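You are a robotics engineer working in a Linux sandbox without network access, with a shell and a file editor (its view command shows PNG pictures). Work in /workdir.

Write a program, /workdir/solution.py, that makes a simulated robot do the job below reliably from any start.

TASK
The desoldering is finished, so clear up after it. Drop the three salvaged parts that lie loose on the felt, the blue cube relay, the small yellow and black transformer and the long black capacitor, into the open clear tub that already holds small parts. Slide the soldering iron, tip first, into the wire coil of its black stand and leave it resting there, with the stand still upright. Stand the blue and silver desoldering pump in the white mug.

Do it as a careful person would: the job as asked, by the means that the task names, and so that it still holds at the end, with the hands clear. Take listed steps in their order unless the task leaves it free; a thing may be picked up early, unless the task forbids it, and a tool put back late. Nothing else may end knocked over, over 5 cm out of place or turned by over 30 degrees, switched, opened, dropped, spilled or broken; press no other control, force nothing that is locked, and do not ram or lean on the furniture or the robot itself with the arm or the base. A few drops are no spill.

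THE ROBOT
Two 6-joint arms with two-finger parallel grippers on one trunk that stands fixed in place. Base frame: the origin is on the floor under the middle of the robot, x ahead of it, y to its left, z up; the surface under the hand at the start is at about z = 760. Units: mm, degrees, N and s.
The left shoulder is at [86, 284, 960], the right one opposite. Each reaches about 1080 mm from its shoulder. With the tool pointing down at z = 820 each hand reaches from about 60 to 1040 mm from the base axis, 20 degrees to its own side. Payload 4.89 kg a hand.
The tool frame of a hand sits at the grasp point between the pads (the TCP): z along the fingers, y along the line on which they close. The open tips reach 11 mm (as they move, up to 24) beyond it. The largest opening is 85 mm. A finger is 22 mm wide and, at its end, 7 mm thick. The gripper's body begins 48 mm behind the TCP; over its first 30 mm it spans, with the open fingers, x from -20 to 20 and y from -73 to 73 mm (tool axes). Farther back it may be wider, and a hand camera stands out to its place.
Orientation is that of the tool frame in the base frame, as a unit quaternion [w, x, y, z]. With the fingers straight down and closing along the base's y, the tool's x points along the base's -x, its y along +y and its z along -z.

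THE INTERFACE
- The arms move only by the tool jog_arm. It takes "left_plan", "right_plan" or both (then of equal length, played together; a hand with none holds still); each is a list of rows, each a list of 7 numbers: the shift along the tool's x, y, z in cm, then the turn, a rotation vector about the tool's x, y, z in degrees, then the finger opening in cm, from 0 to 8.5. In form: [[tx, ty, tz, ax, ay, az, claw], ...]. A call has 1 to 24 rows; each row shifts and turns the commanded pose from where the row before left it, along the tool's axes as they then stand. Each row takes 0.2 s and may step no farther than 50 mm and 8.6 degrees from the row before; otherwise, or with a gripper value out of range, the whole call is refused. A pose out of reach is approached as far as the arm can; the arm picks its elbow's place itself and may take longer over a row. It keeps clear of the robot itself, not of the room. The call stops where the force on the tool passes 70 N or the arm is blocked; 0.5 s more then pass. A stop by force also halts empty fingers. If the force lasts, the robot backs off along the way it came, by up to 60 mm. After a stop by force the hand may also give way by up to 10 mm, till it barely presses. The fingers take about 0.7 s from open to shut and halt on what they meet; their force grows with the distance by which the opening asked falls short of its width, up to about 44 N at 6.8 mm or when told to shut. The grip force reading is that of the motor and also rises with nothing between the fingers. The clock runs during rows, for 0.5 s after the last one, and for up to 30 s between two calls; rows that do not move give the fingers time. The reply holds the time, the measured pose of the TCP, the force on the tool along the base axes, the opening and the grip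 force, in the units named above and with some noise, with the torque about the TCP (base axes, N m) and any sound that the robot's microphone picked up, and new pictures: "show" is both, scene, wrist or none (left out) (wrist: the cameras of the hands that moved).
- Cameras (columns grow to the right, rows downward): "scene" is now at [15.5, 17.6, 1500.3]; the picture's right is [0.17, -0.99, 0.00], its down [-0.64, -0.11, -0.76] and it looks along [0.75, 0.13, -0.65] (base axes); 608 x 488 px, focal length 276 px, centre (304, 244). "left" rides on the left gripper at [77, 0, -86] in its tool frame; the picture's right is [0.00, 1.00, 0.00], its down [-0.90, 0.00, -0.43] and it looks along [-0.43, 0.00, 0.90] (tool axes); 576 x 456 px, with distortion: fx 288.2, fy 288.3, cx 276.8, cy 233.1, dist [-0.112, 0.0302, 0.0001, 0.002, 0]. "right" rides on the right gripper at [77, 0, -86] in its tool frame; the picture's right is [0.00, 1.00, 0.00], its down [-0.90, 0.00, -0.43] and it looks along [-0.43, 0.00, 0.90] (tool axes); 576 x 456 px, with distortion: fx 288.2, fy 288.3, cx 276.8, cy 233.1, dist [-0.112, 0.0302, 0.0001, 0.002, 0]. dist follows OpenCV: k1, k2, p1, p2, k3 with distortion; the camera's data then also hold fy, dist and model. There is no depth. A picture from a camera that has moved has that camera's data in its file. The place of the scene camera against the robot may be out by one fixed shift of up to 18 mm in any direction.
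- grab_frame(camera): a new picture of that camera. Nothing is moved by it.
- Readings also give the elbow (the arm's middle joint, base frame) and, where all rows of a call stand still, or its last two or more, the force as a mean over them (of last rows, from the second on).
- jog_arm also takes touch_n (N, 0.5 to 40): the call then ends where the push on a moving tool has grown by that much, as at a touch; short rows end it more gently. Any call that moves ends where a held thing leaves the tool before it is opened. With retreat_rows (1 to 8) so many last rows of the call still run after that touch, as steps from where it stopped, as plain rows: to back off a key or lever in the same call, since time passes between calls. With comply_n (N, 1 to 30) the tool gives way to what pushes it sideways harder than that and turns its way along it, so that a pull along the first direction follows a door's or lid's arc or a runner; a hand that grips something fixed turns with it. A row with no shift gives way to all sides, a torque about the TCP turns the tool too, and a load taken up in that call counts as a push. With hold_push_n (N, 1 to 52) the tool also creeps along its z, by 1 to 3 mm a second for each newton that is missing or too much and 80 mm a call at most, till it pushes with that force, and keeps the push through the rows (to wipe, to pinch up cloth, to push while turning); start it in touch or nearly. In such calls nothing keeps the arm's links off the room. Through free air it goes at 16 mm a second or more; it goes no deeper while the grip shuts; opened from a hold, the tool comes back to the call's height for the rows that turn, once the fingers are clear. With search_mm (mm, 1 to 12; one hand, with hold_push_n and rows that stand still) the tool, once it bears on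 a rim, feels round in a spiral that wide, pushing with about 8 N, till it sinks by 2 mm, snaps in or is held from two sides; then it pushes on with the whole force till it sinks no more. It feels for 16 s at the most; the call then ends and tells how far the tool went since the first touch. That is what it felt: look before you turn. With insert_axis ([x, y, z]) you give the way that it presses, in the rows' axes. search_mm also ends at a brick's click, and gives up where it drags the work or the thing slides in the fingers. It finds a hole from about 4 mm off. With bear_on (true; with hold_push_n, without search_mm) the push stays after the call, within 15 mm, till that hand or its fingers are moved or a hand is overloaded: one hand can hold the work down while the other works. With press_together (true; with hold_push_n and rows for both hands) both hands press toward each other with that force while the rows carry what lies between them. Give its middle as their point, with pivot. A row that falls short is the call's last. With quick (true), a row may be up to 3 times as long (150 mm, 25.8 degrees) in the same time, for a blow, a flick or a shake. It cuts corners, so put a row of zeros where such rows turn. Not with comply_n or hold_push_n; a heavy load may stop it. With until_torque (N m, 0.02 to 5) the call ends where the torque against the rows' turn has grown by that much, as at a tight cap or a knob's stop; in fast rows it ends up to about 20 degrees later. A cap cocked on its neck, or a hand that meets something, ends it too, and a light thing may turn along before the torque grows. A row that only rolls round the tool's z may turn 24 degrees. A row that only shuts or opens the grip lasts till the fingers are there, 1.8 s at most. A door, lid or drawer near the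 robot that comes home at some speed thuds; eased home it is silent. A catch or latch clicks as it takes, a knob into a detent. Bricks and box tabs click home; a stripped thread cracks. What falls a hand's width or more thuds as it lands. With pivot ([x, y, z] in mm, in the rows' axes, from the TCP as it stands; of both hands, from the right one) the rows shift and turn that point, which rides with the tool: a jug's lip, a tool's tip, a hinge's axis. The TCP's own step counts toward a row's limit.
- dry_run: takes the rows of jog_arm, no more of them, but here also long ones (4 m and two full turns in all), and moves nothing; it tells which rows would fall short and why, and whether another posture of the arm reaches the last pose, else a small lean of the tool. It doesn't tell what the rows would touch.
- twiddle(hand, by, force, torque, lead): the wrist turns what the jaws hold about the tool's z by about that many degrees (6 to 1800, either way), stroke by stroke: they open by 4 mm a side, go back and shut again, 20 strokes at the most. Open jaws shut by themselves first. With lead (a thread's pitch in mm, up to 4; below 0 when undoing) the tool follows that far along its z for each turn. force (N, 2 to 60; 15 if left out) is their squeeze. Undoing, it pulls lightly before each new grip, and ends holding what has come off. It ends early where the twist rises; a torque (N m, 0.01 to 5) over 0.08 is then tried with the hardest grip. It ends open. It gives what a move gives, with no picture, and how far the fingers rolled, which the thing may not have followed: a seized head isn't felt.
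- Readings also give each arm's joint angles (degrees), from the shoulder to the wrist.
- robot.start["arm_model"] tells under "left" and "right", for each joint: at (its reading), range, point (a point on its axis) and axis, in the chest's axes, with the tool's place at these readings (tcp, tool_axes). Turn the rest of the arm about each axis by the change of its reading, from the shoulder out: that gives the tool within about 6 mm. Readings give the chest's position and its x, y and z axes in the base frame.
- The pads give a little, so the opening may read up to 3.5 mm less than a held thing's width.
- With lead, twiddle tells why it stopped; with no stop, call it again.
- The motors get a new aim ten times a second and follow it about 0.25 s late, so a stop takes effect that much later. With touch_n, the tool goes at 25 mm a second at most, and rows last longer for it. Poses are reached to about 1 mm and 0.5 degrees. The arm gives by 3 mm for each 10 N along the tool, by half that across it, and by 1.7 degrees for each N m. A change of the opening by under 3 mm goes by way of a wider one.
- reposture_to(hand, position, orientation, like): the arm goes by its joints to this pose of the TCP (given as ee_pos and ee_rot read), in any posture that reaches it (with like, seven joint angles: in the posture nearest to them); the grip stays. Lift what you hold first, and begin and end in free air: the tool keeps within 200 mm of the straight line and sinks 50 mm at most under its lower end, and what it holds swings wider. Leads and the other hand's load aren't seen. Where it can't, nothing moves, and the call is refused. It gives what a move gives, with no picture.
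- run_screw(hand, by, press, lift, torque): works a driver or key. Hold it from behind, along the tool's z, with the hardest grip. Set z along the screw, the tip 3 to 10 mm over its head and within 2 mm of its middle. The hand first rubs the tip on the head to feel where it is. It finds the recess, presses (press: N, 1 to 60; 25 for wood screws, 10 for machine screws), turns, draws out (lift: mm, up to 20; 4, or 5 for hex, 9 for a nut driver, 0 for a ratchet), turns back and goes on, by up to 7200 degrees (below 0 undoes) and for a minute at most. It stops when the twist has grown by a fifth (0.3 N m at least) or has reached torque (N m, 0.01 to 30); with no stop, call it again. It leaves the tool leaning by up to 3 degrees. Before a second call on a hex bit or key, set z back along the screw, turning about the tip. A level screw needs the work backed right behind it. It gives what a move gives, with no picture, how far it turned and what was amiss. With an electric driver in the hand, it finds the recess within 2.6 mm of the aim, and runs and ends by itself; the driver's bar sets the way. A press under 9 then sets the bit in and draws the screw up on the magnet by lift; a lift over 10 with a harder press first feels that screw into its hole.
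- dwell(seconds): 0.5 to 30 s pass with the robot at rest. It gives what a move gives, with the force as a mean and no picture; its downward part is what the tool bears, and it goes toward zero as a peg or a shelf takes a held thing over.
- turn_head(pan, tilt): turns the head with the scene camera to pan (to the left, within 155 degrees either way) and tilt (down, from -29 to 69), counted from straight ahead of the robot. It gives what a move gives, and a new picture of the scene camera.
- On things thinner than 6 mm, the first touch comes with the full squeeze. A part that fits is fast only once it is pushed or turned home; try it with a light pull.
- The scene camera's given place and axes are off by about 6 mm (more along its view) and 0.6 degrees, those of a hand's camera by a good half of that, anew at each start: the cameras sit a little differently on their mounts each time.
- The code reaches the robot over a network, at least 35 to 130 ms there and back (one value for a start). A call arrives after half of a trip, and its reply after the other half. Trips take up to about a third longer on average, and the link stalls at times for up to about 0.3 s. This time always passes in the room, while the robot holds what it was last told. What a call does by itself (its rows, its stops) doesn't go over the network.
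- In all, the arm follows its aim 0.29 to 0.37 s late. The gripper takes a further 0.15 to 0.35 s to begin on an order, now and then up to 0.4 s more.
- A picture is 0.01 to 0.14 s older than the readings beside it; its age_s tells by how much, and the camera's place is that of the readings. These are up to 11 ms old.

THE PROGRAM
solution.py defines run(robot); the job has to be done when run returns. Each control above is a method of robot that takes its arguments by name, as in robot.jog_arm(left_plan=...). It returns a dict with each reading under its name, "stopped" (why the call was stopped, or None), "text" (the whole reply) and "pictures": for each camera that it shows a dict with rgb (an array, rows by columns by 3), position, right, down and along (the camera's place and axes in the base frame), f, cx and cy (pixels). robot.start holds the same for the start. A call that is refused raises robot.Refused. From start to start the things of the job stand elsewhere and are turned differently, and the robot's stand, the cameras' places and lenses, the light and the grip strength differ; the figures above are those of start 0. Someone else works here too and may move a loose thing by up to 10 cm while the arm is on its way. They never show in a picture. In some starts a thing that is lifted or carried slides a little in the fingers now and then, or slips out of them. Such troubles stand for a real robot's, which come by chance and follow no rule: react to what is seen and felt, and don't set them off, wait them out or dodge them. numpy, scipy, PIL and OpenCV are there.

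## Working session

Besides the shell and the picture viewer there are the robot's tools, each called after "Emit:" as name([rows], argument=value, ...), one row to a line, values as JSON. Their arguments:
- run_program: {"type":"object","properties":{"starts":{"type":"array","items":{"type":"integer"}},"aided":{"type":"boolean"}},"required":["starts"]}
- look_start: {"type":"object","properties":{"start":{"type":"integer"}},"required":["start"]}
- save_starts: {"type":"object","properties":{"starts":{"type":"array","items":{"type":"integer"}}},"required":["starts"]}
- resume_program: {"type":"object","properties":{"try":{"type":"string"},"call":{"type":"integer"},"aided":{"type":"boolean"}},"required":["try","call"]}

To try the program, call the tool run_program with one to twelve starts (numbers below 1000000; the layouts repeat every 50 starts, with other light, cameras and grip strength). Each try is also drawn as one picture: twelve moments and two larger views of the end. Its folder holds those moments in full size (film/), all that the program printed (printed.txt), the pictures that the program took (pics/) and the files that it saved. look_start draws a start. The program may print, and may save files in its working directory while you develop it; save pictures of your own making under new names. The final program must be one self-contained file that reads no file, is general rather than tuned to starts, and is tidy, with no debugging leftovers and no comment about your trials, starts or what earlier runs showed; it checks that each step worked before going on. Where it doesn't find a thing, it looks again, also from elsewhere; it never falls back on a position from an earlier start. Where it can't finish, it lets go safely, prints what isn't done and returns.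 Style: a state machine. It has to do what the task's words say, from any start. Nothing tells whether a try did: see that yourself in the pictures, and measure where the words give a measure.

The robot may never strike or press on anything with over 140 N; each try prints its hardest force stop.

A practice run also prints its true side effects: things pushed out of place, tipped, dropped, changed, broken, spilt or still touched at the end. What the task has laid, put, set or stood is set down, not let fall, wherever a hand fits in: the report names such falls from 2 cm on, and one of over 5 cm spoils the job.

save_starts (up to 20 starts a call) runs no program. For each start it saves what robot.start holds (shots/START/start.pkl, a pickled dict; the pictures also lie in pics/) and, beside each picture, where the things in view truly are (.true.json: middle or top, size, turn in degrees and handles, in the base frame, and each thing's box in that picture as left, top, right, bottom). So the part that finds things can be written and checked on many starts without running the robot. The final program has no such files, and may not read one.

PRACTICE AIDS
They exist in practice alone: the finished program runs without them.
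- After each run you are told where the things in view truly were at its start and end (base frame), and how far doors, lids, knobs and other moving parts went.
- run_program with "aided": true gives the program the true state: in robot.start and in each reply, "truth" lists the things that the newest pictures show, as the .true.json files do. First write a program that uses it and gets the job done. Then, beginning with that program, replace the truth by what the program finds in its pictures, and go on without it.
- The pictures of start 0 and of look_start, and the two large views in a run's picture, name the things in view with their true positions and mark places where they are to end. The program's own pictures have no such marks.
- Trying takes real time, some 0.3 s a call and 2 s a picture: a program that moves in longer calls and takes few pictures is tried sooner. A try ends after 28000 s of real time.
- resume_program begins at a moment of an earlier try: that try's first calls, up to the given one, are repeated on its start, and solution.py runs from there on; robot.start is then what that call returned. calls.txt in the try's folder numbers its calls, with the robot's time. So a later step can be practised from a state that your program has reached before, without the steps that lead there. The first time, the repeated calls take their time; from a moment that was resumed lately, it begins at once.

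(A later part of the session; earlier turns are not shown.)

```bash
cd /workdir; mkdir -p dev view; cat > dev/tab.py <<'E'
import json,glob,pickle,sys
import numpy as np
def truth(s):
    d={}
    for f in glob.glob(f'/workdir/shots/{s}/pics/*.true.json'):
        for t in json.load(open(f))['things']: d[t['name']]=t
    return d
if __name__=='__main__':
    S=sorted(int(p.split('/')[-1]) for p in glob.glob('/workdir/shots/*'))
    names=set()
    for s in S: names|=set(truth(s))
    for n in sorted(names):
        print(n)
        for s in S:
            t=truth(s).get(n)
            if t and 'moves' not in t: print('  ',s,t.get('centre',t.get('top')),t.get('size'),t.get('yaw'),t.get('tilt'),t.get('foot_top_z'),t.get('handles',''))
E
python3 dev/tab.py; python3 -c "
import pickle
d=pickle.load(open('shots/0/start.pkl','rb'))
for k,v in d.items():
    if k=='pictures':
        for c,p in v.items(): print(c,{a:(b if a!='rgb' else b.shape) for a,b in p.items()})
    else: print(k,repr(v))
"
```

```text
black capacitor
   4 [747.0, 146.0, 770.0] [12.0, 12.0, 18.0] 152.0 90 [762.0, 778.0] 
   6 [723.0, 350.0, 770.0] [12.0, 12.0, 18.0] -164.0 90 [762.0, 778.0] 
   8 [643.0, 309.0, 770.0] [12.0, 12.0, 18.0] 159.0 90 [762.0, 778.0] 
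   12 [783.0, 289.0, 770.0] [12.0, 12.0, 18.0] -35.0 90 [762.0, 778.0] 
   13 [745.0, 247.0, 770.0] [12.0, 12.0, 18.0] 108.0 90 [762.0, 778.0] 
   14 [648.0, 274.0, 770.0] [12.0, 12.0, 18.0] -142.0 90 [762.0, 778.0] 
   18 [792.0, 329.0, 770.0] [12.0, 12.0, 18.0] 77.0 90 [762.0, 778.0] 
   19 [763.0, 322.0, 770.0] [12.0, 12.0, 18.0] -81.0 90 [762.0, 778.0] 
   21 [662.0, 264.0, 770.0] [12.0, 12.0, 18.0] 128.0 90 [762.0, 778.0] 
   23 [626.0, 272.0, 770.0] [12.0, 12.0, 18.0] 139.0 90 [762.0, 778.0] 
   24 [690.0, 316.0, 770.0] [12.0, 12.0, 18.0] 69.0 90 [762.0, 778.0] 
black flux brush
   1 [469.0, 272.0, 764.0] [174.0, 12.0, 8.0] 93.0 0 [760.0, 768.0] 
black speaker cabinet
   0 [661.0, 577.0, 945.0] [250.0, 327.0, 370.0] -90.0 0 [760.0, 1130.0] 
   1 [739.0, -427.0, 945.0] [250.0, 327.0, 370.0] 90.0 0 [760.0, 1130.0] 
   2 [611.0, 527.0, 945.0] [250.0, 327.0, 370.0] -90.0 0 [760.0, 1130.0] 
   3 [611.0, 578.0, 945.0] [250.0, 327.0, 370.0] -90.0 0 [760.0, 1130.0] 
   4 [661.0, 527.0, 945.0] [250.0, 327.0, 370.0] -90.0 0 [760.0, 1130.0] 
   5 [661.0, 477.0, 945.0] [250.0, 327.0, 370.0] -90.0 0 [760.0, 1130.0] 
   6 [661.0, 578.0, 945.0] [250.0, 327.0, 370.0] -90.0 0 [760.0, 1130.0] 
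   7 [661.0, 528.0, 945.0] [250.0, 327.0, 370.0] -90.0 0 [760.0, 1130.0] 
   8 [611.0, 528.0, 945.0] [250.0, 327.0, 370.0] -90.0 0 [760.0, 1130.0] 
   9 [611.0, 527.0, 945.0] [250.0, 327.0, 370.0] -90.0 0 [760.0, 1130.0] 
   10 [661.0, 527.0, 945.0] [250.0, 327.0, 370.0] -90.0 0 [760.0, 1130.0] 
   11 [661.0, 528.0, 945.0] [250.0, 327.0, 370.0] -90.0 0 [760.0, 1130.0] 
   12 [661.0, 528.0, 945.0] [250.0, 327.0, 370.0] -90.0 0 [760.0, 1130.0] 
   13 [711.0, 577.0, 945.0] [250.0, 327.0, 370.0] -90.0 0 [760.0, 1130.0] 
   14 [611.0, 527.0, 945.0] [250.0, 327.0, 370.0] -90.0 0 [760.0, 1130.0] 
   15 [611.0, 477.0, 945.0] [250.0, 327.0, 370.0] -90.0 0 [760.0, 1130.0] 
   16 [661.0, 577.0, 945.0] [250.0, 327.0, 370.0] -90.0 0 [760.0, 1130.0] 
   17 [611.0, 477.0, 945.0] [250.0, 327.0, 370.0] -90.0 0 [760.0, 1130.0] 
   18 [711.0, 528.0, 945.0] [250.0, 327.0, 370.0] -90.0 0 [760.0, 1130.0] 
   19 [661.0, 578.0, 945.0] [250.0, 327.0, 370.0] -90.0 0 [760.0, 1130.0] 
   20 [739.0, -427.0, 945.0] [250.0, 327.0, 370.0] 90.0 0 [760.0, 1130.0] 
   21 [611.0, 527.0, 945.0] [250.0, 327.0, 370.0] -90.0 0 [760.0, 1130.0] 
   22 [661.0, 527.0, 945.0] [250.0, 327.0, 370.0] -90.0 0 [760.0, 1130.0] 
   23 [611.0, 477.0, 945.0] [250.0, 327.0, 370.0] -90.0 0 [760.0, 1130.0] 
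   24 [611.0, 528.0, 945.0] [250.0, 327.0, 370.0] -90.0 0 [760.0, 1130.0] 
   25 [611.0, 477.0, 945.0] [250.0, 327.0, 370.0] -90.0 0 [760.0, 1130.0] 
   26 [611.0, 577.0, 945.0] [250.0, 327.0, 370.0] -90.0 0 [760.0, 1130.0] 
   27 [661.0, 577.0, 945.0] [250.0, 327.0, 370.0] -90.0 0 [760.0, 1130.0] 
   28 [611.0, 527.0, 945.0] [250.0, 327.0, 370.0] -90.0 0 [760.0, 1130.0] 
   29 [711.0, 577.0, 945.0] [250.0, 327.0, 370.0] -90.0 0 [760.0, 1130.0] 
black transistor
   8 [649.0, 293.0, 766.0] [10.0, 4.0, 12.0] 84.0 90 [764.0, 768.0] 
   23 [626.0, 255.0, 766.0] [10.0, 4.0, 12.0] 64.0 90 [764.0, 768.0] 
   24 [674.0, 310.0, 766.0] [10.0, 4.0, 12.0] -6.0 90 [764.0, 768.0] 
blue desoldering pump
   0 [579.0, 121.0, 770.0] [208.0, 22.0, 21.0] -1.0 1 [759.0, 782.0] 
   1 [821.0, 23.0, 773.0] [208.0, 22.0, 21.0] -170.0 2 [760.0, 787.0] 
   2 [529.0, 71.0, 770.0] [208.0, 22.0, 21.0] -1.0 1 [759.0, 782.0] 
   3 [529.0, 121.0, 770.0] [208.0, 22.0, 21.0] -1.0 1 [759.0, 782.0] 
   4 [579.0, 71.0, 770.0] [208.0, 22.0, 21.0] -1.0 1 [759.0, 782.0] 
   5 [579.0, 21.0, 770.0] [208.0, 22.0, 21.0] -1.0 1 [759.0, 782.0] 
   6 [578.0, 145.0, 771.0] [208.0, 22.0, 21.0] 3.0 114 [756.0, 786.0] 
   7 [579.0, 71.0, 770.0] [208.0, 22.0, 21.0] -1.0 1 [759.0, 782.0] 
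   8 [529.0, 71.0, 770.0] [208.0, 22.0, 21.0] 0.0 1 [759.0, 782.0] 
   9 [529.0, 71.0, 770.0] [208.0, 22.0, 21.0] -1.0 1 [759.0, 782.0] 
   10 [579.0, 71.0, 770.0] [208.0, 22.0, 21.0] -1.0 1 [759.0, 782.0] 
   11 [579.0, 71.0, 770.0] [208.0, 22.0, 21.0] -1.0 1 [759.0, 782.0] 
   12 [579.0, 71.0, 770.0] [208.0, 22.0, 21.0] -1.0 1 [759.0, 782.0] 
   13 [629.0, 121.0, 770.0] [208.0, 22.0, 21.0] -1.0 1 [759.0, 782.0] 
   14 [529.0, 71.0, 770.0] [208.0, 22.0, 21.0] -1.0 1 [759.0, 782.0] 
   15 [529.0, 21.0, 770.0] [208.0, 22.0, 21.0] -1.0 1 [759.0, 782.0] 
   16 [579.0, 121.0, 770.0] [208.0, 22.0, 21.0] -1.0 1 [759.0, 782.0] 
   17 [529.0, 21.0, 770.0] [208.0, 22.0, 21.0] -1.0 1 [759.0, 782.0] 
   18 [630.0, 86.0, 770.0] [208.0, 22.0, 21.0] -2.0 90 [758.0, 782.0] 
   19 [579.0, 121.0, 770.0] [208.0, 22.0, 21.0] -1.0 1 [759.0, 782.0] 
   20 [821.0, 29.0, 770.0] [208.0, 22.0, 21.0] 179.0 1 [759.0, 782.0] 
   21 [529.0, 71.0, 770.0] [208.0, 22.0, 21.0] -1.0 1 [759.0, 782.0] 
   22 [579.0, 71.0, 770.0] [208.0, 22.0, 21.0] -1.0 1 [759.0, 782.0] 
   23 [529.0, 21.0, 770.0] [208.0, 22.0, 21.0] -1.0 1 [759.0, 782.0] 
   24 [529.0, 71.0, 770.0] [208.0, 22.0, 21.0] -1.0 1 [759.0, 782.0] 
   25 [529.0, 21.0, 770.0] [208.0, 22.0, 21.0] -1.0 1 [759.0, 782.0] 
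   26 [529.0, 121.0, 770.0] [208.0, 22.0, 21.0] -1.0 1 [759.0, 782.0] 
   27 [579.0, 121.0, 770.0] [208.0, 22.0, 21.0] -1.0 1 [759.0, 782.0] 
   28 [529.0, 71.0, 770.0] [208.0, 22.0, 21.0] -1.0 1 [759.0, 782.0] 
   29 [629.0, 121.0, 770.0] [208.0, 22.0, 21.0] -1.0 1 [759.0, 782.0] 
blue relay
   0 [558.0, 350.0, 767.0] [16.0, 15.0, 15.0] 83.0 0 [760.0, 775.0] 
   1 [770.0, 71.0, 767.0] [16.0, 15.0, 15.0] 178.0 0 [760.0, 775.0] 
   2 [702.0, 114.0, 767.0] [16.0, 15.0, 15.0] -38.0 0 [760.0, 775.0] 
   3 [649.0, 341.0, 767.0] [16.0, 15.0, 15.0] -120.0 0 [760.0, 775.0] 
   4 [530.0, 19.0, 767.0] [16.0, 15.0, 15.0] 138.0 0 [760.0, 775.0] 
   5 [575.0, -35.0, 767.0] [16.0, 15.0, 15.0] 74.0 0 [760.0, 775.0] 
   6 [593.0, 310.0, 767.0] [16.0, 15.0, 15.0] 55.0 0 [760.0, 775.0] 
   7 [551.0, 355.0, 767.0] [16.0, 15.0, 15.0] 177.0 0 [760.0, 775.0] 
   8 [505.0, 320.0, 767.0] [16.0, 15.0, 15.0] 58.0 0 [760.0, 775.0] 
   9 [551.0, 113.0, 767.0] [16.0, 15.0, 15.0] -21.0 0 [760.0, 775.0] 
   10 [589.0, 19.0, 767.0] [16.0, 15.0, 15.0] -157.0 0 [760.0, 775.0] 
   11 [467.0, 196.0, 767.0] [16.0, 15.0, 15.0] -76.0 0 [760.0, 775.0] 
   13 [762.0, 369.0, 767.0] [16.0, 15.0, 15.0] 99.0 0 [760.0, 775.0] 
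   14 [507.0, 28.0, 767.0] [16.0, 15.0, 15.0] -28.0 0 [760.0, 775.0] 
   15 [646.0, 284.0, 767.0] [16.0, 15.0, 15.0] -35.0 0 [760.0, 775.0] 
   16 [707.0, 172.0, 767.0] [16.0, 15.0, 15.0] 147.0 0 [760.0, 775.0] 
   17 [634.0, 68.0, 767.0] [16.0, 15.0, 15.0] -47.0 0 [760.0, 775.0] 
   18 [567.0, 270.0, 767.0] [16.0, 15.0, 15.0] -161.0 0 [760.0, 775.0] 
   19 [461.0, 116.0, 767.0] [16.0, 15.0, 15.0] 25.0 0 [760.0, 775.0] 
   20 [661.0, -253.0, 767.0] [16.0, 15.0, 15.0] -54.0 0 [760.0, 775.0] 
   21 [671.0, 102.0, 767.0] [16.0, 15.0, 15.0] 23.0 0 [760.0, 775.0] 
   22 [483.0, 99.0, 767.0] [16.0, 15.0, 15.0] -113.0 0 [760.0, 775.0] 
   23 [411.0, 24.0, 767.0] [16.0, 15.0, 15.0] -179.0 0 [760.0, 775.0] 
   24 [664.0, 136.0, 767.0] [16.0, 15.0, 15.0] 44.0 0 [760.0, 775.0] 
   25 [557.0, -37.0, 767.0] [16.0, 15.0, 15.0] -9.0 0 [760.0, 775.0] 
   26 [479.0, 292.0, 767.0] [16.0, 15.0, 15.0] -142.0 0 [760.0, 775.0] 
   27 [581.0, 267.0, 767.0] [16.0, 15.0, 15.0] -119.0 0 [760.0, 775.0] 
   28 [694.0, 340.0, 767.0] [16.0, 15.0, 15.0] 17.0 0 [760.0, 775.0] 
   29 [639.0, 155.0, 767.0] [16.0, 15.0, 15.0] -3.0 0 [760.0, 775.0] 
brass wool
brass wool tip cleaner
   0 [765.0, -150.0, 775.0] [62.0, 62.0, 30.0] -90.0 0 [760.0, 790.0] 
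   1 [635.0, 300.0, 775.0] [62.0, 62.0, 30.0] 90.0 0 [760.0, 790.0] 
   2 [715.0, -200.0, 775.0] [62.0, 62.0, 30.0] -90.0 0 [760.0, 790.0] 
   10 [765.0, -200.0, 775.0] [62.0, 62.0, 30.0] -90.0 0 [760.0, 790.0] 
   11 [765.0, -200.0, 775.0] [62.0, 62.0, 30.0] -90.0 0 [760.0, 790.0] 
   14 [715.0, -200.0, 775.0] [62.0, 62.0, 30.0] -90.0 0 [760.0, 790.0] 
   16 [765.0, -150.0, 775.0] [62.0, 62.0, 30.0] -90.0 0 [760.0, 790.0] 
   20 [635.0, 300.0, 775.0] [62.0, 62.0, 30.0] 90.0 0 [760.0, 790.0] 
   27 [765.0, -150.0, 775.0] [62.0, 62.0, 30.0] -90.0 0 [760.0, 790.0] 
   28 [715.0, -200.0, 775.0] [62.0, 62.0, 30.0] -90.0 0 [760.0, 790.0] 
clear parts tub
   0 [710.0, 212.0, 788.0] [98.0, 98.0, 56.0] -28.0 0 [760.0, 816.0] 
   1 [657.0, -217.0, 788.0] [98.0, 98.0, 56.0] 163.0 0 [760.0, 816.0] 
   2 [675.0, 311.0, 788.0] [98.0, 98.0, 56.0] -131.0 0 [760.0, 816.0] 
   3 [647.0, 263.0, 788.0] [98.0, 98.0, 56.0] -175.0 0 [760.0, 816.0] 
   4 [775.0, 142.0, 788.0] [98.0, 98.0, 56.0] 27.0 0 [760.0, 816.0] 
   5 [731.0, 116.0, 788.0] [98.0, 98.0, 56.0] -176.0 0 [760.0, 816.0] 
   6 [746.0, 367.0, 788.0] [98.0, 98.0, 56.0] 71.0 0 [760.0, 816.0] 
   7 [719.0, 270.0, 788.0] [98.0, 98.0, 56.0] -173.0 0 [760.0, 816.0] 
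   8 [672.0, 308.0, 788.0] [98.0, 98.0, 56.0] 34.0 0 [760.0, 816.0] 
   9 [689.0, 283.0, 788.0] [98.0, 98.0, 56.0] 163.0 0 [760.0, 816.0] 
   10 [729.0, 291.0, 788.0] [98.0, 98.0, 56.0] 163.0 0 [760.0, 816.0] 
   11 [710.0, 255.0, 788.0] [98.0, 98.0, 56.0] -66.0 0 [760.0, 816.0] 
   12 [755.0, 297.0, 788.0] [98.0, 98.0, 56.0] -160.0 0 [760.0, 816.0] 
   13 [762.0, 224.0, 788.0] [98.0, 98.0, 56.0] -17.0 0 [760.0, 816.0] 
   14 [663.0, 298.0, 788.0] [98.0, 98.0, 56.0] 93.0 0 [760.0, 816.0] 
   15 [702.0, 129.0, 788.0] [98.0, 98.0, 56.0] 110.0 0 [760.0, 816.0] 
   16 [746.0, 327.0, 788.0] [98.0, 98.0, 56.0] 107.0 0 [760.0, 816.0] 
   17 [703.0, 154.0, 788.0] [98.0, 98.0, 56.0] -166.0 0 [760.0, 816.0] 
   18 [795.0, 300.0, 788.0] [98.0, 98.0, 56.0] -48.0 0 [760.0, 816.0] 
   19 [749.0, 347.0, 788.0] [98.0, 98.0, 56.0] 154.0 0 [760.0, 816.0] 
   20 [675.0, -160.0, 788.0] [98.0, 98.0, 56.0] -135.0 0 [760.0, 816.0] 
   21 [686.0, 249.0, 788.0] [98.0, 98.0, 56.0] 3.0 0 [760.0, 816.0] 
   22 [719.0, 207.0, 788.0] [98.0, 98.0, 56.0] -137.0 0 [760.0, 816.0] 
   23 [653.0, 261.0, 788.0] [98.0, 98.0, 56.0] 13.0 0 [760.0, 816.0] 
   24 [689.0, 287.0, 788.0] [98.0, 98.0, 56.0] -56.0 0 [760.0, 816.0] 
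   25 [654.0, 114.0, 788.0] [98.0, 98.0, 56.0] -93.0 0 [760.0, 816.0] 
   26 [654.0, 193.0, 788.0] [98.0, 98.0, 56.0] 90.0 0 [760.0, 816.0] 
   27 [743.0, 316.0, 788.0] [98.0, 98.0, 56.0] -62.0 0 [760.0, 816.0] 
   28 [469.0, 271.0, 788.0] [98.0, 98.0, 56.0] -131.0 0 [760.0, 816.0] 
   29 [776.0, 347.0, 788.0] [98.0, 98.0, 56.0] -77.0 0 [760.0, 816.0] 
dark green capacitor
   3 [624.0, 242.0, 770.0] [8.0, 8.0, 12.0] -175.0 180 [764.0, 776.0] 
   4 [788.0, 170.0, 770.0] [8.0, 8.0, 12.0] 27.0 180 [764.0, 776.0] 
   6 [736.0, 396.0, 770.0] [8.0, 8.0, 12.0] 71.0 180 [764.0, 776.0] 
   9 [660.0, 272.0, 770.0] [8.0, 8.0, 12.0] 163.0 180 [764.0, 776.0] 
   20 [671.0, -191.0, 770.0] [8.0, 8.0, 12.0] -135.0 180 [764.0, 776.0] 
   26 [635.0, 218.0, 770.0] [8.0, 8.0, 12.0] 90.0 180 [764.0, 776.0] 
dark grey inductor
   29 [784.0, 327.0, 769.0] [12.0, 10.0, 11.0] -77.0 90 [764.0, 773.0] 
dark purple capacitor
   3 [646.0, 254.0, 770.0] [12.0, 12.0, 24.0] -125.0 90 [762.0, 778.0] 
   4 [773.0, 150.0, 770.0] [12.0, 12.0, 24.0] 76.0 90 [762.0, 778.0] 
   6 [738.0, 371.0, 770.0] [12.0, 12.0, 24.0] 121.0 90 [762.0, 778.0] 
   7 [718.0, 261.0, 770.0] [12.0, 12.0, 24.0] -124.0 90 [762.0, 778.0] 
   8 [668.0, 316.0, 770.0] [12.0, 12.0, 24.0] 84.0 90 [762.0, 778.0] 
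   9 [685.0, 275.0, 770.0] [12.0, 12.0, 24.0] -147.0 90 [762.0, 778.0] 
   12 [756.0, 288.0, 770.0] [12.0, 12.0, 24.0] -110.0 90 [762.0, 778.0] 
   19 [744.0, 340.0, 770.0] [12.0, 12.0, 24.0] -157.0 90 [762.0, 778.0] 
   23 [653.0, 270.0, 770.0] [12.0, 12.0, 24.0] 63.0 90 [762.0, 778.0] 
   24 [697.0, 290.0, 770.0] [12.0, 12.0, 24.0] -7.0 90 [762.0, 778.0] 
   29 [785.0, 347.0, 770.0] [12.0, 12.0, 24.0] -27.0 90 [762.0, 778.0] 
desoldering pump plunger
desoldering pump release button
eight-pin chip
   9 [677.0, 309.0, 766.0] [10.0, 6.0, 4.0] -147.0 0 [764.0, 767.0] 
   24 [681.0, 260.0, 766.0] [10.0, 6.0, 4.0] -7.0 0 [764.0, 767.0] 
grey box fuse
   23 [626.0, 243.0, 766.0] [8.0, 4.0, 8.0] -7.0 90 [764.0, 768.0] 
   25 [644.0, 145.0, 766.0] [8.0, 4.0, 8.0] -113.0 90 [764.0, 768.0] 
iron stand coil
   0 [746.0, 23.0, 803.0] [18.0, 18.0] -117.0 None None 
   1 [654.0, 127.0, 803.0] [18.0, 18.0] 63.0 None None 
   2 [696.0, -27.0, 803.0] [18.0, 18.0] -117.0 None None 
   3 [696.0, 23.0, 803.0] [18.0, 18.0] -117.0 None None 
   4 [746.0, -27.0, 803.0] [18.0, 18.0] -117.0 None None 
   5 [746.0, -77.0, 803.0] [18.0, 18.0] -117.0 None None 
   6 [746.0, 23.0, 803.0] [18.0, 18.0] -117.0 None None 
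   7 [746.0, -27.0, 803.0] [18.0, 18.0] -117.0 None None 
   8 [696.0, -27.0, 803.0] [18.0, 18.0] -117.0 None None 
   9 [696.0, -27.0, 803.0] [18.0, 18.0] -117.0 None None 
   10 [746.0, -27.0, 803.0] [18.0, 18.0] -117.0 None None 
   11 [746.0, -27.0, 803.0] [18.0, 18.0] -117.0 None None 
   12 [746.0, -27.0, 803.0] [18.0, 18.0] -117.0 None None 
   13 [796.0, 23.0, 803.0] [18.0, 18.0] -117.0 None None 
   14 [696.0, -27.0, 803.0] [18.0, 18.0] -117.0 None None 
   15 [696.0, -77.0, 803.0] [18.0, 18.0] -117.0 None None 
   16 [746.0, 23.0, 803.0] [18.0, 18.0] -117.0 None None 
   17 [696.0, -77.0, 803.0] [18.0, 18.0] -117.0 None None 
   18 [796.0, -27.0, 803.0] [18.0, 18.0] -117.0 None None 
   19 [746.0, 23.0, 803.0] [18.0, 18.0] -117.0 None None 
   20 [654.0, 127.0, 803.0] [18.0, 18.0] 63.0 None None 
   21 [696.0, -27.0, 803.0] [18.0, 18.0] -117.0 None None 
   22 [746.0, -27.0, 803.0] [18.0, 18.0] -117.0 None None 
   23 [696.0, -77.0, 803.0] [18.0, 18.0] -117.0 None None 
   24 [696.0, -27.0, 803.0] [18.0, 18.0] -117.0 None None 
   25 [696.0, -77.0, 803.0] [18.0, 18.0] -117.0 None None 
   26 [696.0, 23.0, 803.0] [18.0, 18.0] -117.0 None None 
   27 [746.0, 23.0, 803.0] [18.0, 18.0] -117.0 None None 
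   28 [696.0, -27.0, 803.0] [18.0, 18.0] -117.0 None None 
   29 [796.0, 23.0, 803.0] [18.0, 18.0] -117.0 None None 
lid
   1 [515.0, -180.0, 812.0] [106.0, 106.0, 10.0] 90.0 0 [807.0, 817.0] 
   4 [885.0, 280.0, 812.0] [106.0, 106.0, 10.0] -90.0 0 [807.0, 817.0] 
   20 [515.0, -180.0, 812.0] [106.0, 106.0, 10.0] 90.0 0 [807.0, 817.0] 
lidded spare tub
   1 [515.0, -180.0, 787.0] [98.0, 98.0, 53.0] 90.0 0 [760.0, 813.0] 
   20 [515.0, -180.0, 787.0] [98.0, 98.0, 53.0] 90.0 0 [760.0, 813.0] 
long black capacitor
   0 [520.0, 220.0, 766.0] [13.0, 13.0, 34.0] -90.0 90 [758.0, 774.0] 
   1 [880.0, -70.0, 766.0] [13.0, 13.0, 34.0] 90.0 90 [758.0, 774.0] 
   2 [470.0, 170.0, 766.0] [13.0, 13.0, 34.0] -90.0 90 [758.0, 774.0] 
   3 [470.0, 220.0, 766.0] [13.0, 13.0, 34.0] -90.0 90 [758.0, 774.0] 
   4 [520.0, 170.0, 766.0] [13.0, 13.0, 34.0] -90.0 90 [758.0, 774.0] 
   5 [520.0, 120.0, 766.0] [13.0, 13.0, 34.0] -90.0 90 [758.0, 774.0] 
   6 [520.0, 220.0, 766.0] [13.0, 13.0, 34.0] -90.0 90 [758.0, 774.0] 
   7 [520.0, 170.0, 766.0] [13.0, 13.0, 34.0] -90.0 90 [758.0, 774.0] 
   8 [470.0, 170.0, 766.0] [13.0, 13.0, 34.0] -90.0 90 [758.0, 774.0] 
   9 [470.0, 170.0, 766.0] [13.0, 13.0, 34.0] -90.0 90 [758.0, 774.0] 
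< truncated lines 232-279 >
...-106.0 0 [760.0, 855.0] [[807.0, 133.0, 815.0]]
   27 [932.0, 152.0, 807.0] [116.0, 78.0, 95.0] 110.0 0 [760.0, 855.0] [[913.0, 202.0, 815.0]]
   28 [794.0, 128.0, 807.0] [116.0, 78.0, 95.0] 93.0 0 [760.0, 855.0] [[791.0, 181.0, 815.0]]
   29 [896.0, 214.0, 807.0] [116.0, 78.0, 95.0] 5.0 0 [760.0, 855.0] [[949.0, 219.0, 815.0]]
pale yellow disc capacitor
   3 [626.0, 256.0, 776.0] [14.0, 5.0, 16.0] -155.0 90 [773.0, 778.0] 
   5 [710.0, 110.0, 776.0] [14.0, 5.0, 16.0] -157.0 90 [773.0, 778.0] 
   6 [749.0, 389.0, 776.0] [14.0, 5.0, 16.0] 90.0 90 [773.0, 778.0] 
   7 [699.0, 263.0, 776.0] [14.0, 5.0, 16.0] -154.0 90 [773.0, 778.0] 
   9 [667.0, 284.0, 776.0] [14.0, 5.0, 16.0] -177.0 90 [773.0, 778.0] 
   15 [691.0, 147.0, 776.0] [14.0, 5.0, 16.0] 129.0 90 [773.0, 778.0] 
   17 [684.0, 144.0, 776.0] [14.0, 5.0, 16.0] -147.0 90 [773.0, 778.0] 
   20 [663.0, -178.0, 776.0] [14.0, 5.0, 16.0] -116.0 90 [773.0, 778.0] 
   21 [707.0, 255.0, 776.0] [14.0, 5.0, 16.0] 22.0 90 [773.0, 778.0] 
   22 [707.0, 189.0, 776.0] [14.0, 5.0, 16.0] -118.0 90 [773.0, 778.0] 
   23 [673.0, 270.0, 776.0] [14.0, 5.0, 16.0] 33.0 90 [773.0, 778.0] 
   24 [705.0, 272.0, 776.0] [14.0, 5.0, 16.0] -37.0 90 [773.0, 778.0] 
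   26 [649.0, 214.0, 776.0] [14.0, 5.0, 16.0] 109.0 90 [773.0, 778.0] 
   29 [786.0, 327.0, 776.0] [14.0, 5.0, 16.0] -57.0 90 [773.0, 778.0] 
red film capacitor
   9 [665.0, 301.0, 767.0] [12.0, 6.0, 11.0] -127.0 90 [764.0, 770.0] 
repair note
   10 [450.0, -223.0, 693.0] None None None None 
rosin lump
   0 [618.0, 350.0, 764.0] [28.0, 23.0, 9.0] -90.0 0 [760.0, 769.0] 
   2 [568.0, 300.0, 764.0] [28.0, 23.0, 9.0] -90.0 0 [760.0, 769.0] 
   3 [568.0, 350.0, 764.0] [28.0, 23.0, 9.0] -90.0 0 [760.0, 769.0] 
   4 [618.0, 300.0, 764.0] [28.0, 23.0, 9.0] -90.0 0 [760.0, 769.0] 
   5 [618.0, 250.0, 764.0] [28.0, 23.0, 9.0] -90.0 0 [760.0, 769.0] 
   6 [618.0, 350.0, 764.0] [28.0, 23.0, 9.0] -90.0 0 [760.0, 769.0] 
   7 [618.0, 300.0, 764.0] [28.0, 23.0, 9.0] -90.0 0 [760.0, 769.0] 
   8 [568.0, 300.0, 764.0] [28.0, 23.0, 9.0] -90.0 0 [760.0, 769.0] 
   11 [618.0, 300.0, 764.0] [28.0, 23.0, 9.0] -90.0 0 [760.0, 769.0] 
   12 [618.0, 300.0, 764.0] [28.0, 23.0, 9.0] -90.0 0 [760.0, 769.0] 
   13 [668.0, 350.0, 764.0] [28.0, 23.0, 9.0] -90.0 0 [760.0, 769.0] 
   14 [568.0, 300.0, 764.0] [28.0, 23.0, 9.0] -90.0 0 [760.0, 769.0] 
   15 [568.0, 250.0, 764.0] [28.0, 23.0, 9.0] -90.0 0 [760.0, 769.0] 
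   16 [618.0, 350.0, 764.0] [28.0, 23.0, 9.0] -90.0 0 [760.0, 769.0] 
   17 [568.0, 250.0, 764.0] [28.0, 23.0, 9.0] -90.0 0 [760.0, 769.0] 
   18 [668.0, 300.0, 764.0] [28.0, 23.0, 9.0] -90.0 0 [760.0, 769.0] 
   19 [618.0, 350.0, 764.0] [28.0, 23.0, 9.0] -90.0 0 [760.0, 769.0] 
   22 [618.0, 300.0, 764.0] [28.0, 23.0, 9.0] -90.0 0 [760.0, 769.0] 
   24 [568.0, 300.0, 764.0] [28.0, 23.0, 9.0] -90.0 0 [760.0, 769.0] 
   25 [568.0, 250.0, 764.0] [28.0, 23.0, 9.0] -90.0 0 [760.0, 769.0] 
   26 [568.0, 350.0, 764.0] [28.0, 23.0, 9.0] -90.0 0 [760.0, 769.0] 
   29 [668.0, 350.0, 764.0] [28.0, 23.0, 9.0] -90.0 0 [760.0, 769.0] 
small black capacitor
   3 [653.0, 283.0, 769.0] [8.0, 8.0, 11.0] -179.0 180 [764.0, 775.0] 
   5 [738.0, 136.0, 769.0] [8.0, 8.0, 11.0] 180.0 180 [764.0, 775.0] 
   7 [725.0, 290.0, 769.0] [8.0, 8.0, 11.0] -178.0 180 [764.0, 775.0] 
   12 [756.0, 318.0, 769.0] [8.0, 8.0, 11.0] -165.0 180 [764.0, 775.0] 
   17 [706.0, 175.0, 769.0] [8.0, 8.0, 11.0] -170.0 180 [764.0, 775.0] 
   19 [765.0, 361.0, 769.0] [8.0, 8.0, 11.0] 149.0 180 [764.0, 775.0] 
   22 [712.0, 227.0, 769.0] [8.0, 8.0, 11.0] -141.0 180 [764.0, 775.0] 
   23 [650.0, 240.0, 769.0] [8.0, 8.0, 11.0] 9.0 180 [764.0, 775.0] 
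   25 [635.0, 123.0, 769.0] [8.0, 8.0, 11.0] -97.0 180 [764.0, 775.0] 
small yellow capacitor
   3 [664.0, 286.0, 766.0] [12.0, 5.0, 10.0] -168.0 90 [764.0, 769.0] 
   12 [765.0, 323.0, 766.0] [12.0, 5.0, 10.0] -153.0 90 [764.0, 769.0] 
   13 [738.0, 209.0, 766.0] [12.0, 5.0, 10.0] -10.0 90 [764.0, 769.0] 
   22 [718.0, 235.0, 766.0] [12.0, 5.0, 10.0] -130.0 90 [764.0, 769.0] 
   25 [634.0, 134.0, 766.0] [12.0, 5.0, 10.0] -86.0 90 [764.0, 769.0] 
small yellow transformer
   0 [620.0, 230.0, 768.0] [16.0, 13.0, 14.0] -90.0 4 [760.0, 775.0] 
   1 [780.0, -80.0, 768.0] [16.0, 13.0, 14.0] 90.0 4 [760.0, 775.0] 
   2 [570.0, 180.0, 768.0] [16.0, 13.0, 14.0] -90.0 4 [760.0, 775.0] 
   3 [570.0, 230.0, 768.0] [16.0, 13.0, 14.0] -90.0 4 [760.0, 775.0] 
   4 [620.0, 180.0, 768.0] [16.0, 13.0, 14.0] -90.0 4 [760.0, 775.0] 
   5 [620.0, 130.0, 768.0] [16.0, 13.0, 14.0] -90.0 4 [760.0, 775.0] 
   6 [620.0, 230.0, 768.0] [16.0, 13.0, 14.0] -90.0 4 [760.0, 775.0] 
   7 [620.0, 180.0, 768.0] [16.0, 13.0, 14.0] -90.0 4 [760.0, 775.0] 
   8 [570.0, 180.0, 768.0] [16.0, 13.0, 14.0] -90.0 4 [760.0, 775.0] 
   9 [570.0, 180.0, 768.0] [16.0, 13.0, 14.0] -90.0 4 [760.0, 775.0] 
   10 [620.0, 180.0, 768.0] [16.0, 13.0, 14.0] -90.0 4 [760.0, 775.0] 
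   11 [620.0, 180.0, 768.0] [16.0, 13.0, 14.0] -90.0 4 [760.0, 775.0] 
   12 [620.0, 180.0, 768.0] [16.0, 13.0, 14.0] -90.0 4 [760.0, 775.0] 
   13 [670.0, 230.0, 768.0] [16.0, 13.0, 14.0] -90.0 4 [760.0, 775.0] 
   14 [570.0, 180.0, 768.0] [16.0, 13.0, 14.0] -90.0 4 [760.0, 775.0] 
   15 [570.0, 130.0, 768.0] [16.0, 13.0, 14.0] -90.0 4 [760.0, 775.0] 
   16 [620.0, 230.0, 768.0] [16.0, 13.0, 14.0] -90.0 4 [760.0, 775.0] 
   17 [570.0, 130.0, 768.0] [16.0, 13.0, 14.0] -90.0 4 [760.0, 775.0] 
   18 [670.0, 180.0, 768.0] [16.0, 13.0, 14.0] -90.0 4 [760.0, 775.0] 
   19 [620.0, 230.0, 768.0] [16.0, 13.0, 14.0] -90.0 4 [760.0, 775.0] 
   20 [780.0, -80.0, 768.0] [16.0, 13.0, 14.0] 90.0 4 [760.0, 775.0] 
   21 [570.0, 180.0, 768.0] [16.0, 13.0, 14.0] -90.0 4 [760.0, 775.0] 
   22 [620.0, 180.0, 768.0] [16.0, 13.0, 14.0] -90.0 4 [760.0, 775.0] 
   23 [570.0, 130.0, 768.0] [16.0, 13.0, 14.0] -90.0 4 [760.0, 775.0] 
   24 [570.0, 180.0, 768.0] [16.0, 13.0, 14.0] -90.0 4 [760.0, 775.0] 
   25 [570.0, 130.0, 768.0] [16.0, 13.0, 14.0] -90.0 4 [760.0, 775.0] 
   26 [570.0, 230.0, 768.0] [16.0, 13.0, 14.0] -90.0 4 [760.0, 775.0] 
   27 [620.0, 230.0, 768.0] [16.0, 13.0, 14.0] -90.0 4 [760.0, 775.0] 
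   28 [570.0, 180.0, 768.0] [16.0, 13.0, 14.0] -90.0 4 [760.0, 775.0] 
   29 [670.0, 230.0, 768.0] [16.0, 13.0, 14.0] -90.0 4 [760.0, 775.0] 
solder wire reel
   1 [548.0, 413.0, 774.0] [103.0, 54.0, 28.0] 70.0 0 [760.0, 788.0] 
soldering iron
   0 [612.0, -232.0, 771.0] [246.0, 22.0, 22.0] 0.0 1 [758.0, 784.0] 
   1 [912.0, 220.0, 771.0] [246.0, 22.0, 22.0] -69.0 1 [757.0, 784.0] 
   2 [435.0, -155.0, 771.0] [246.0, 22.0, 22.0] -91.0 1 [758.0, 783.0] 
   3 [459.0, -70.0, 771.0] [246.0, 22.0, 22.0] -104.0 1 [758.0, 783.0] 
   4 [662.0, -315.0, 771.0] [246.0, 22.0, 22.0] -90.0 1 [758.0, 783.0] 
   5 [570.0, -268.0, 771.0] [246.0, 22.0, 22.0] 163.0 1 [758.0, 783.0] 
   6 [567.0, -37.0, 771.0] [246.0, 22.0, 22.0] 89.0 1 [758.0, 784.0] 
   7 [581.0, -292.0, 771.0] [246.0, 22.0, 22.0] 163.0 1 [758.0, 783.0] 
   8 [517.0, -135.0, 771.0] [246.0, 22.0, 22.0] 55.0 1 [758.0, 783.0] 
   9 [514.0, -269.0, 771.0] [246.0, 22.0, 22.0] -4.0 0 [759.0, 783.0] 
   10 [666.0, -298.0, 771.0] [246.0, 22.0, 22.0] -171.0 0 [760.0, 782.0] 
   11 [506.0, -267.0, 771.0] [246.0, 22.0, 22.0] -69.0 1 [758.0, 783.0] 
   12 [595.0, -316.0, 771.0] [246.0, 22.0, 22.0] 10.0 1 [758.0, 784.0] 
   13 [658.0, -162.0, 772.0] [246.0, 22.0, 22.0] -96.0 1 [758.0, 786.0] 
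   14 [523.0, -374.0, 771.0] [246.0, 22.0, 22.0] -180.0 1 [757.0, 784.0] 
   15 [472.0, -177.0, 771.0] [246.0, 22.0, 22.0] -40.0 1 [758.0, 784.0] 
   16 [476.0, -77.0, 771.0] [246.0, 22.0, 22.0] -101.0 1 [758.0, 783.0] 
   17 [569.0, -240.0, 771.0] [246.0, 22.0, 22.0] 96.0 5 [757.0, 785.0] 
   18 [614.0, -135.0, 771.0] [246.0, 22.0, 22.0] 73.0 1 [758.0, 784.0] 
   19 [663.0, -225.0, 771.0] [246.0, 22.0, 22.0] -84.0 1 [758.0, 784.0] 
   20 [865.0, 192.0, 771.0] [246.0, 22.0, 22.0] -30.0 1 [758.0, 784.0] 
   21 [530.0, -173.0, 771.0] [246.0, 22.0, 22.0] 70.0 1 [757.0, 784.0] 
   22 [526.0, -131.0, 771.0] [246.0, 22.0, 22.0] -87.0 1 [758.0, 783.0] 
   23 [472.0, -153.0, 771.0] [246.0, 22.0, 22.0] 44.0 4 [759.0, 783.0] 
   24 [535.0, -255.0, 771.0] [246.0, 22.0, 22.0] -94.0 1 [758.0, 783.0] 
   25 [513.0, -278.0, 772.0] [246.0, 22.0, 22.0] -74.0 1 [758.0, 785.0] 
   26 [510.0, -185.0, 771.0] [246.0, 22.0, 22.0] -89.0 2 [757.0, 784.0] 
   27 [516.0, -52.0, 771.0] [246.0, 22.0, 22.0] -119.0 1 [758.0, 783.0] 
   28 [518.0, -208.0, 771.0] [246.0, 22.0, 22.0] 23.0 1 [758.0, 783.0] 
   29 [576.0, -131.0, 771.0] [246.0, 22.0, 22.0] -103.0 0 [759.0, 783.0] 
soldering iron cord
   2 [571.0, -338.0, 766.0] None None None None 
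   8 [563.0, -270.0, 766.0] None None None None 
   14 [544.0, -331.0, 771.0] None None None None 
   16 [611.0, -283.0, 766.0] None None None None 
   18 [646.0, -251.0, 766.0] None None None None 
   27 [611.0, -275.0, 766.0] None None None None 
   28 [703.0, -345.0, 773.0] None None None None 
soldering iron heat dial
soldering iron stand
   0 [749.0, 8.0, 818.0] [135.0, 105.0, 117.0] -117.0 0 [760.0, 877.0] 
   1 [651.0, 142.0, 818.0] [135.0, 105.0, 117.0] 63.0 0 [760.0, 877.0] 
   2 [699.0, -42.0, 818.0] [135.0, 105.0, 117.0] -117.0 0 [760.0, 877.0] 
   3 [699.0, 8.0, 818.0] [135.0, 105.0, 117.0] -117.0 0 [760.0, 877.0] 
   4 [749.0, -42.0, 818.0] [135.0, 105.0, 117.0] -117.0 0 [760.0, 877.0] 
   5 [749.0, -92.0, 818.0] [135.0, 105.0, 117.0] -117.0 0 [760.0, 877.0] 
   6 [749.0, 8.0, 818.0] [135.0, 105.0, 117.0] -117.0 0 [760.0, 877.0] 
   7 [749.0, -42.0, 818.0] [135.0, 105.0, 117.0] -117.0 0 [760.0, 877.0] 
   8 [699.0, -42.0, 818.0] [135.0, 105.0, 117.0] -117.0 0 [760.0, 877.0] 
   9 [699.0, -42.0, 818.0] [135.0, 105.0, 117.0] -117.0 0 [760.0, 877.0] 
   10 [749.0, -42.0, 818.0] [135.0, 105.0, 117.0] -117.0 0 [760.0, 877.0] 
   11 [749.0, -42.0, 818.0] [135.0, 105.0, 117.0] -117.0 0 [760.0, 877.0] 
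   12 [749.0, -42.0, 818.0] [135.0, 105.0, 117.0] -117.0 0 [760.0, 877.0] 
   13 [799.0, 8.0, 818.0] [135.0, 105.0, 117.0] -117.0 0 [760.0, 877.0] 
   14 [699.0, -42.0, 818.0] [135.0, 105.0, 117.0] -117.0 0 [760.0, 877.0] 
   15 [699.0, -92.0, 818.0] [135.0, 105.0, 117.0] -117.0 0 [760.0, 877.0] 
   16 [749.0, 8.0, 818.0] [135.0, 105.0, 117.0] -117.0 0 [760.0, 877.0] 
   17 [699.0, -92.0, 818.0] [135.0, 105.0, 117.0] -117.0 0 [760.0, 877.0] 
   18 [799.0, -42.0, 818.0] [135.0, 105.0, 117.0] -117.0 0 [760.0, 877.0] 
   19 [749.0, 8.0, 818.0] [135.0, 105.0, 117.0] -117.0 0 [760.0, 877.0] 
   20 [651.0, 142.0, 818.0] [135.0, 105.0, 117.0] 63.0 0 [760.0, 877.0] 
   21 [699.0, -42.0, 818.0] [135.0, 105.0, 117.0] -117.0 0 [760.0, 877.0] 
   22 [749.0, -42.0, 818.0] [135.0, 105.0, 117.0] -117.0 0 [760.0, 877.0] 
   23 [699.0, -92.0, 818.0] [135.0, 105.0, 117.0] -117.0 0 [760.0, 877.0] 
   24 [699.0, -42.0, 818.0] [135.0, 105.0, 117.0] -117.0 0 [760.0, 877.0] 
   25 [699.0, -92.0, 818.0] [135.0, 105.0, 117.0] -117.0 0 [760.0, 877.0] 
   26 [699.0, 8.0, 818.0] [135.0, 105.0, 117.0] -117.0 0 [760.0, 877.0] 
   27 [749.0, 8.0, 818.0] [135.0, 105.0, 117.0] -117.0 0 [760.0, 877.0] 
   28 [699.0, -42.0, 818.0] [135.0, 105.0, 117.0] -117.0 0 [760.0, 877.0] 
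   29 [799.0, 8.0, 818.0] [135.0, 105.0, 117.0] -117.0 0 [760.0, 877.0] 
stopped None
text 'time_s: 0.0\nleft_ee_pos: [433.8, 355.0, 1067.3]\nleft_ee_rot: [0.001, 0.001, 1.0, 0.0]\nleft_contact_force: [-0.1, -0.2, -0.6]\nleft_ft_torque: [-0.01, 0.0, -0.02]\nleft_width: 85.3\nleft_grip_force: 0.0\nleft_joint angles: [-10.8, -18.3, 0.0, 116.3, 98.0, 90.0, -10.8]\nleft_elbow: [-68.4, 386.6, 1363.3]\nright_ee_pos: [556.9, -62.2, 1095.9]\nright_ee_rot: [0.0, 0.0, 1.0, 0.001]\nright_contact_force: [0.2, 0.5, -0.1]\nright_ft_torque: [0.01, 0.0, 0.03]\nright_width: 85.2\nright_grip_force: 0.0\nright_joint angles: [23.1, 14.5, 0.0, 80.4, 95.0, 89.9, 23.1]\nright_elbow: [156.3, -370.0, 1374.6]\nchest position: [0.1, 0.1, 960.0]\nchest axes: [[1.0, -0.0002, 0.0], [0.0002, 1.0, 0.0], [0.0, 0.0, 1.0]]\nhead pan, tilt: [9.8, 40.3]'
time_s 0.0
left_ee_pos [433.8, 355.0, 1067.3]
left_ee_rot [0.001, 0.001, 1.0, 0.0]
left_contact_force [-0.1, -0.2, -0.6]
left_ft_torque [-0.01, 0.0, -0.02]
left_width 85.3
left_grip_force 0.0
left_joint angles [-10.8, -18.3, 0.0, 116.3, 98.0, 90.0, -10.8]
left_elbow [-68.4, 386.6, 1363.3]
right_ee_pos [556.9, -62.2, 1095.9]
right_ee_rot [0.0, 0.0, 1.0, 0.001]
right_contact_force [0.2, 0.5, -0.1]
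right_ft_torque [0.01, 0.0, 0.03]
right_width 85.2
right_grip_force 0.0
right_joint angles [23.1, 14.5, 0.0, 80.4, 95.0, 89.9, 23.1]
right_elbow [156.3, -370.0, 1374.6]
chest position [0.1, 0.1, 960.0]
chest axes [[1.0, -0.0002, 0.0], [0.0002, 1.0, 0.0], [0.0, 0.0, 1.0]]
head pan, tilt [9.8, 40.3]
scene {'position': array([  15.5,   17.6, 1500.3]), 'right': array([ 0.1707, -0.9853,  0.    ]), 'down': array([-0.6376, -0.1105, -0.7624]), 'along': array([ 0.7512,  0.1301, -0.6471]), 'f': 276.0, 'cx': 304.0, 'cy': 244.0, 'age_s': 0.045, 'rgb': (488, 608, 3)}
right {'position': array([ 480.1,  -61.3, 1182.5]), 'right': array([0.0011, 1.    , 0.0025]), 'down': array([ 0.9023, -0.0021,  0.431 ]), 'along': array([ 0.431 ,  0.0017, -0.9023]), 'f': 288.2, 'cx': 276.8, 'cy': 233.1, 'fy': 288.3, 'dist': array([-1.12e-01,  3.02e-02,  1.00e-04,  2.00e-03,  0.00e+00]), 'model': 'radial', 'age_s': 0.051, 'rgb': (456, 576, 3)}
left {'position': array([ 356.2,  354.3, 1151.7]), 'right': array([0.0012, 1.    , 0.0017]), 'down': array([ 0.9021, -0.0018,  0.4315]), 'along': array([ 0.4315,  0.001 , -0.9021]), 'f': 288.2, 'cx': 276.8, 'cy': 233.1, 'fy': 288.3, 'dist': array([-1.12e-01,  3.02e-02,  1.00e-04,  2.00e-03,  0.00e+00]), 'model': 'radial', 'age_s': 0.025, 'rgb': (456, 576, 3)}
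arm_model {'left': {'at': [-10.79, -18.31, 0.0, 116.28, 98.04, 90.02, -10.84], 'range': [[-170.0, 170.0], [-95.0, 112.0], [0.0, 0.0], [2.0, 164.0], [-66.0, 273.0], [-170.0, 170.0], [-175.0, 175.0]], 'point': [[60.0, 420.0, 0.0], [85.8, 284.4, 0.0], [85.8, 284.4, 0.0], [-69.8, 388.1, 403.5], [311.5, 460.8, 349.1], [335.3, 336.1, 349.1], [433.6, 354.8, 249.2]], 'axis': [[0.0, 0.0, -1.0], [-0.1872, 0.9823, 0.0], [0.0, 0.0, 0.0], [-0.1872, 0.9823, 0.0], [0.1872, -0.9823, 0.0], [0.9823, 0.1872, 0.0012], [-0.0011, -0.0006, 1.0]], 'slides': [False, False, False, False, False, False, False], 'tcp': [433.8, 354.9, 107.2], 'tool_axes': [[-1.0, 0.0008, -0.0011], [0.0008, 1.0, 0.0006], [0.0011, 0.0006, -1.0]]}, 'right': {'at': [23.11, 14.54, 0.0, 80.38, 94.99, 89.94, 23.15], 'range': [[-170.0, 170.0], [-95.0, 112.0], [0.0, 0.0], [2.0, 164.0], [-66.0, 273.0], [-170.0, 170.0], [-175.0, 175.0]], 'point': [[60.0, -420.0, 0.0], [5.8, -293.1, 0.0], [5.8, -293.1, 0.0], [155.4, -371.7, 411.4], [514.6, -218.4, 377.7], [464.8, -101.6, 377.7], [556.8, -62.2, 277.8]], 'axis': [[0.0, 0.0, 1.0], [-0.3925, 0.9197, 0.0], [0.0, 0.0, 0.0], [-0.3925, 0.9197, 0.0], [0.3925, -0.9197, 0.0], [-0.9197, -0.3925, -0.0012], [0.0006, 0.0015, -1.0]], 'slides': [False, False, False, False, False, False, False], 'tcp': [556.9, -61.9, 135.8], 'tool_axes': [[-1.0, 0.0006, -0.0006], [0.0006, 1.0, 0.0015], [0.0006, 0.0015, -1.0]]}}
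```

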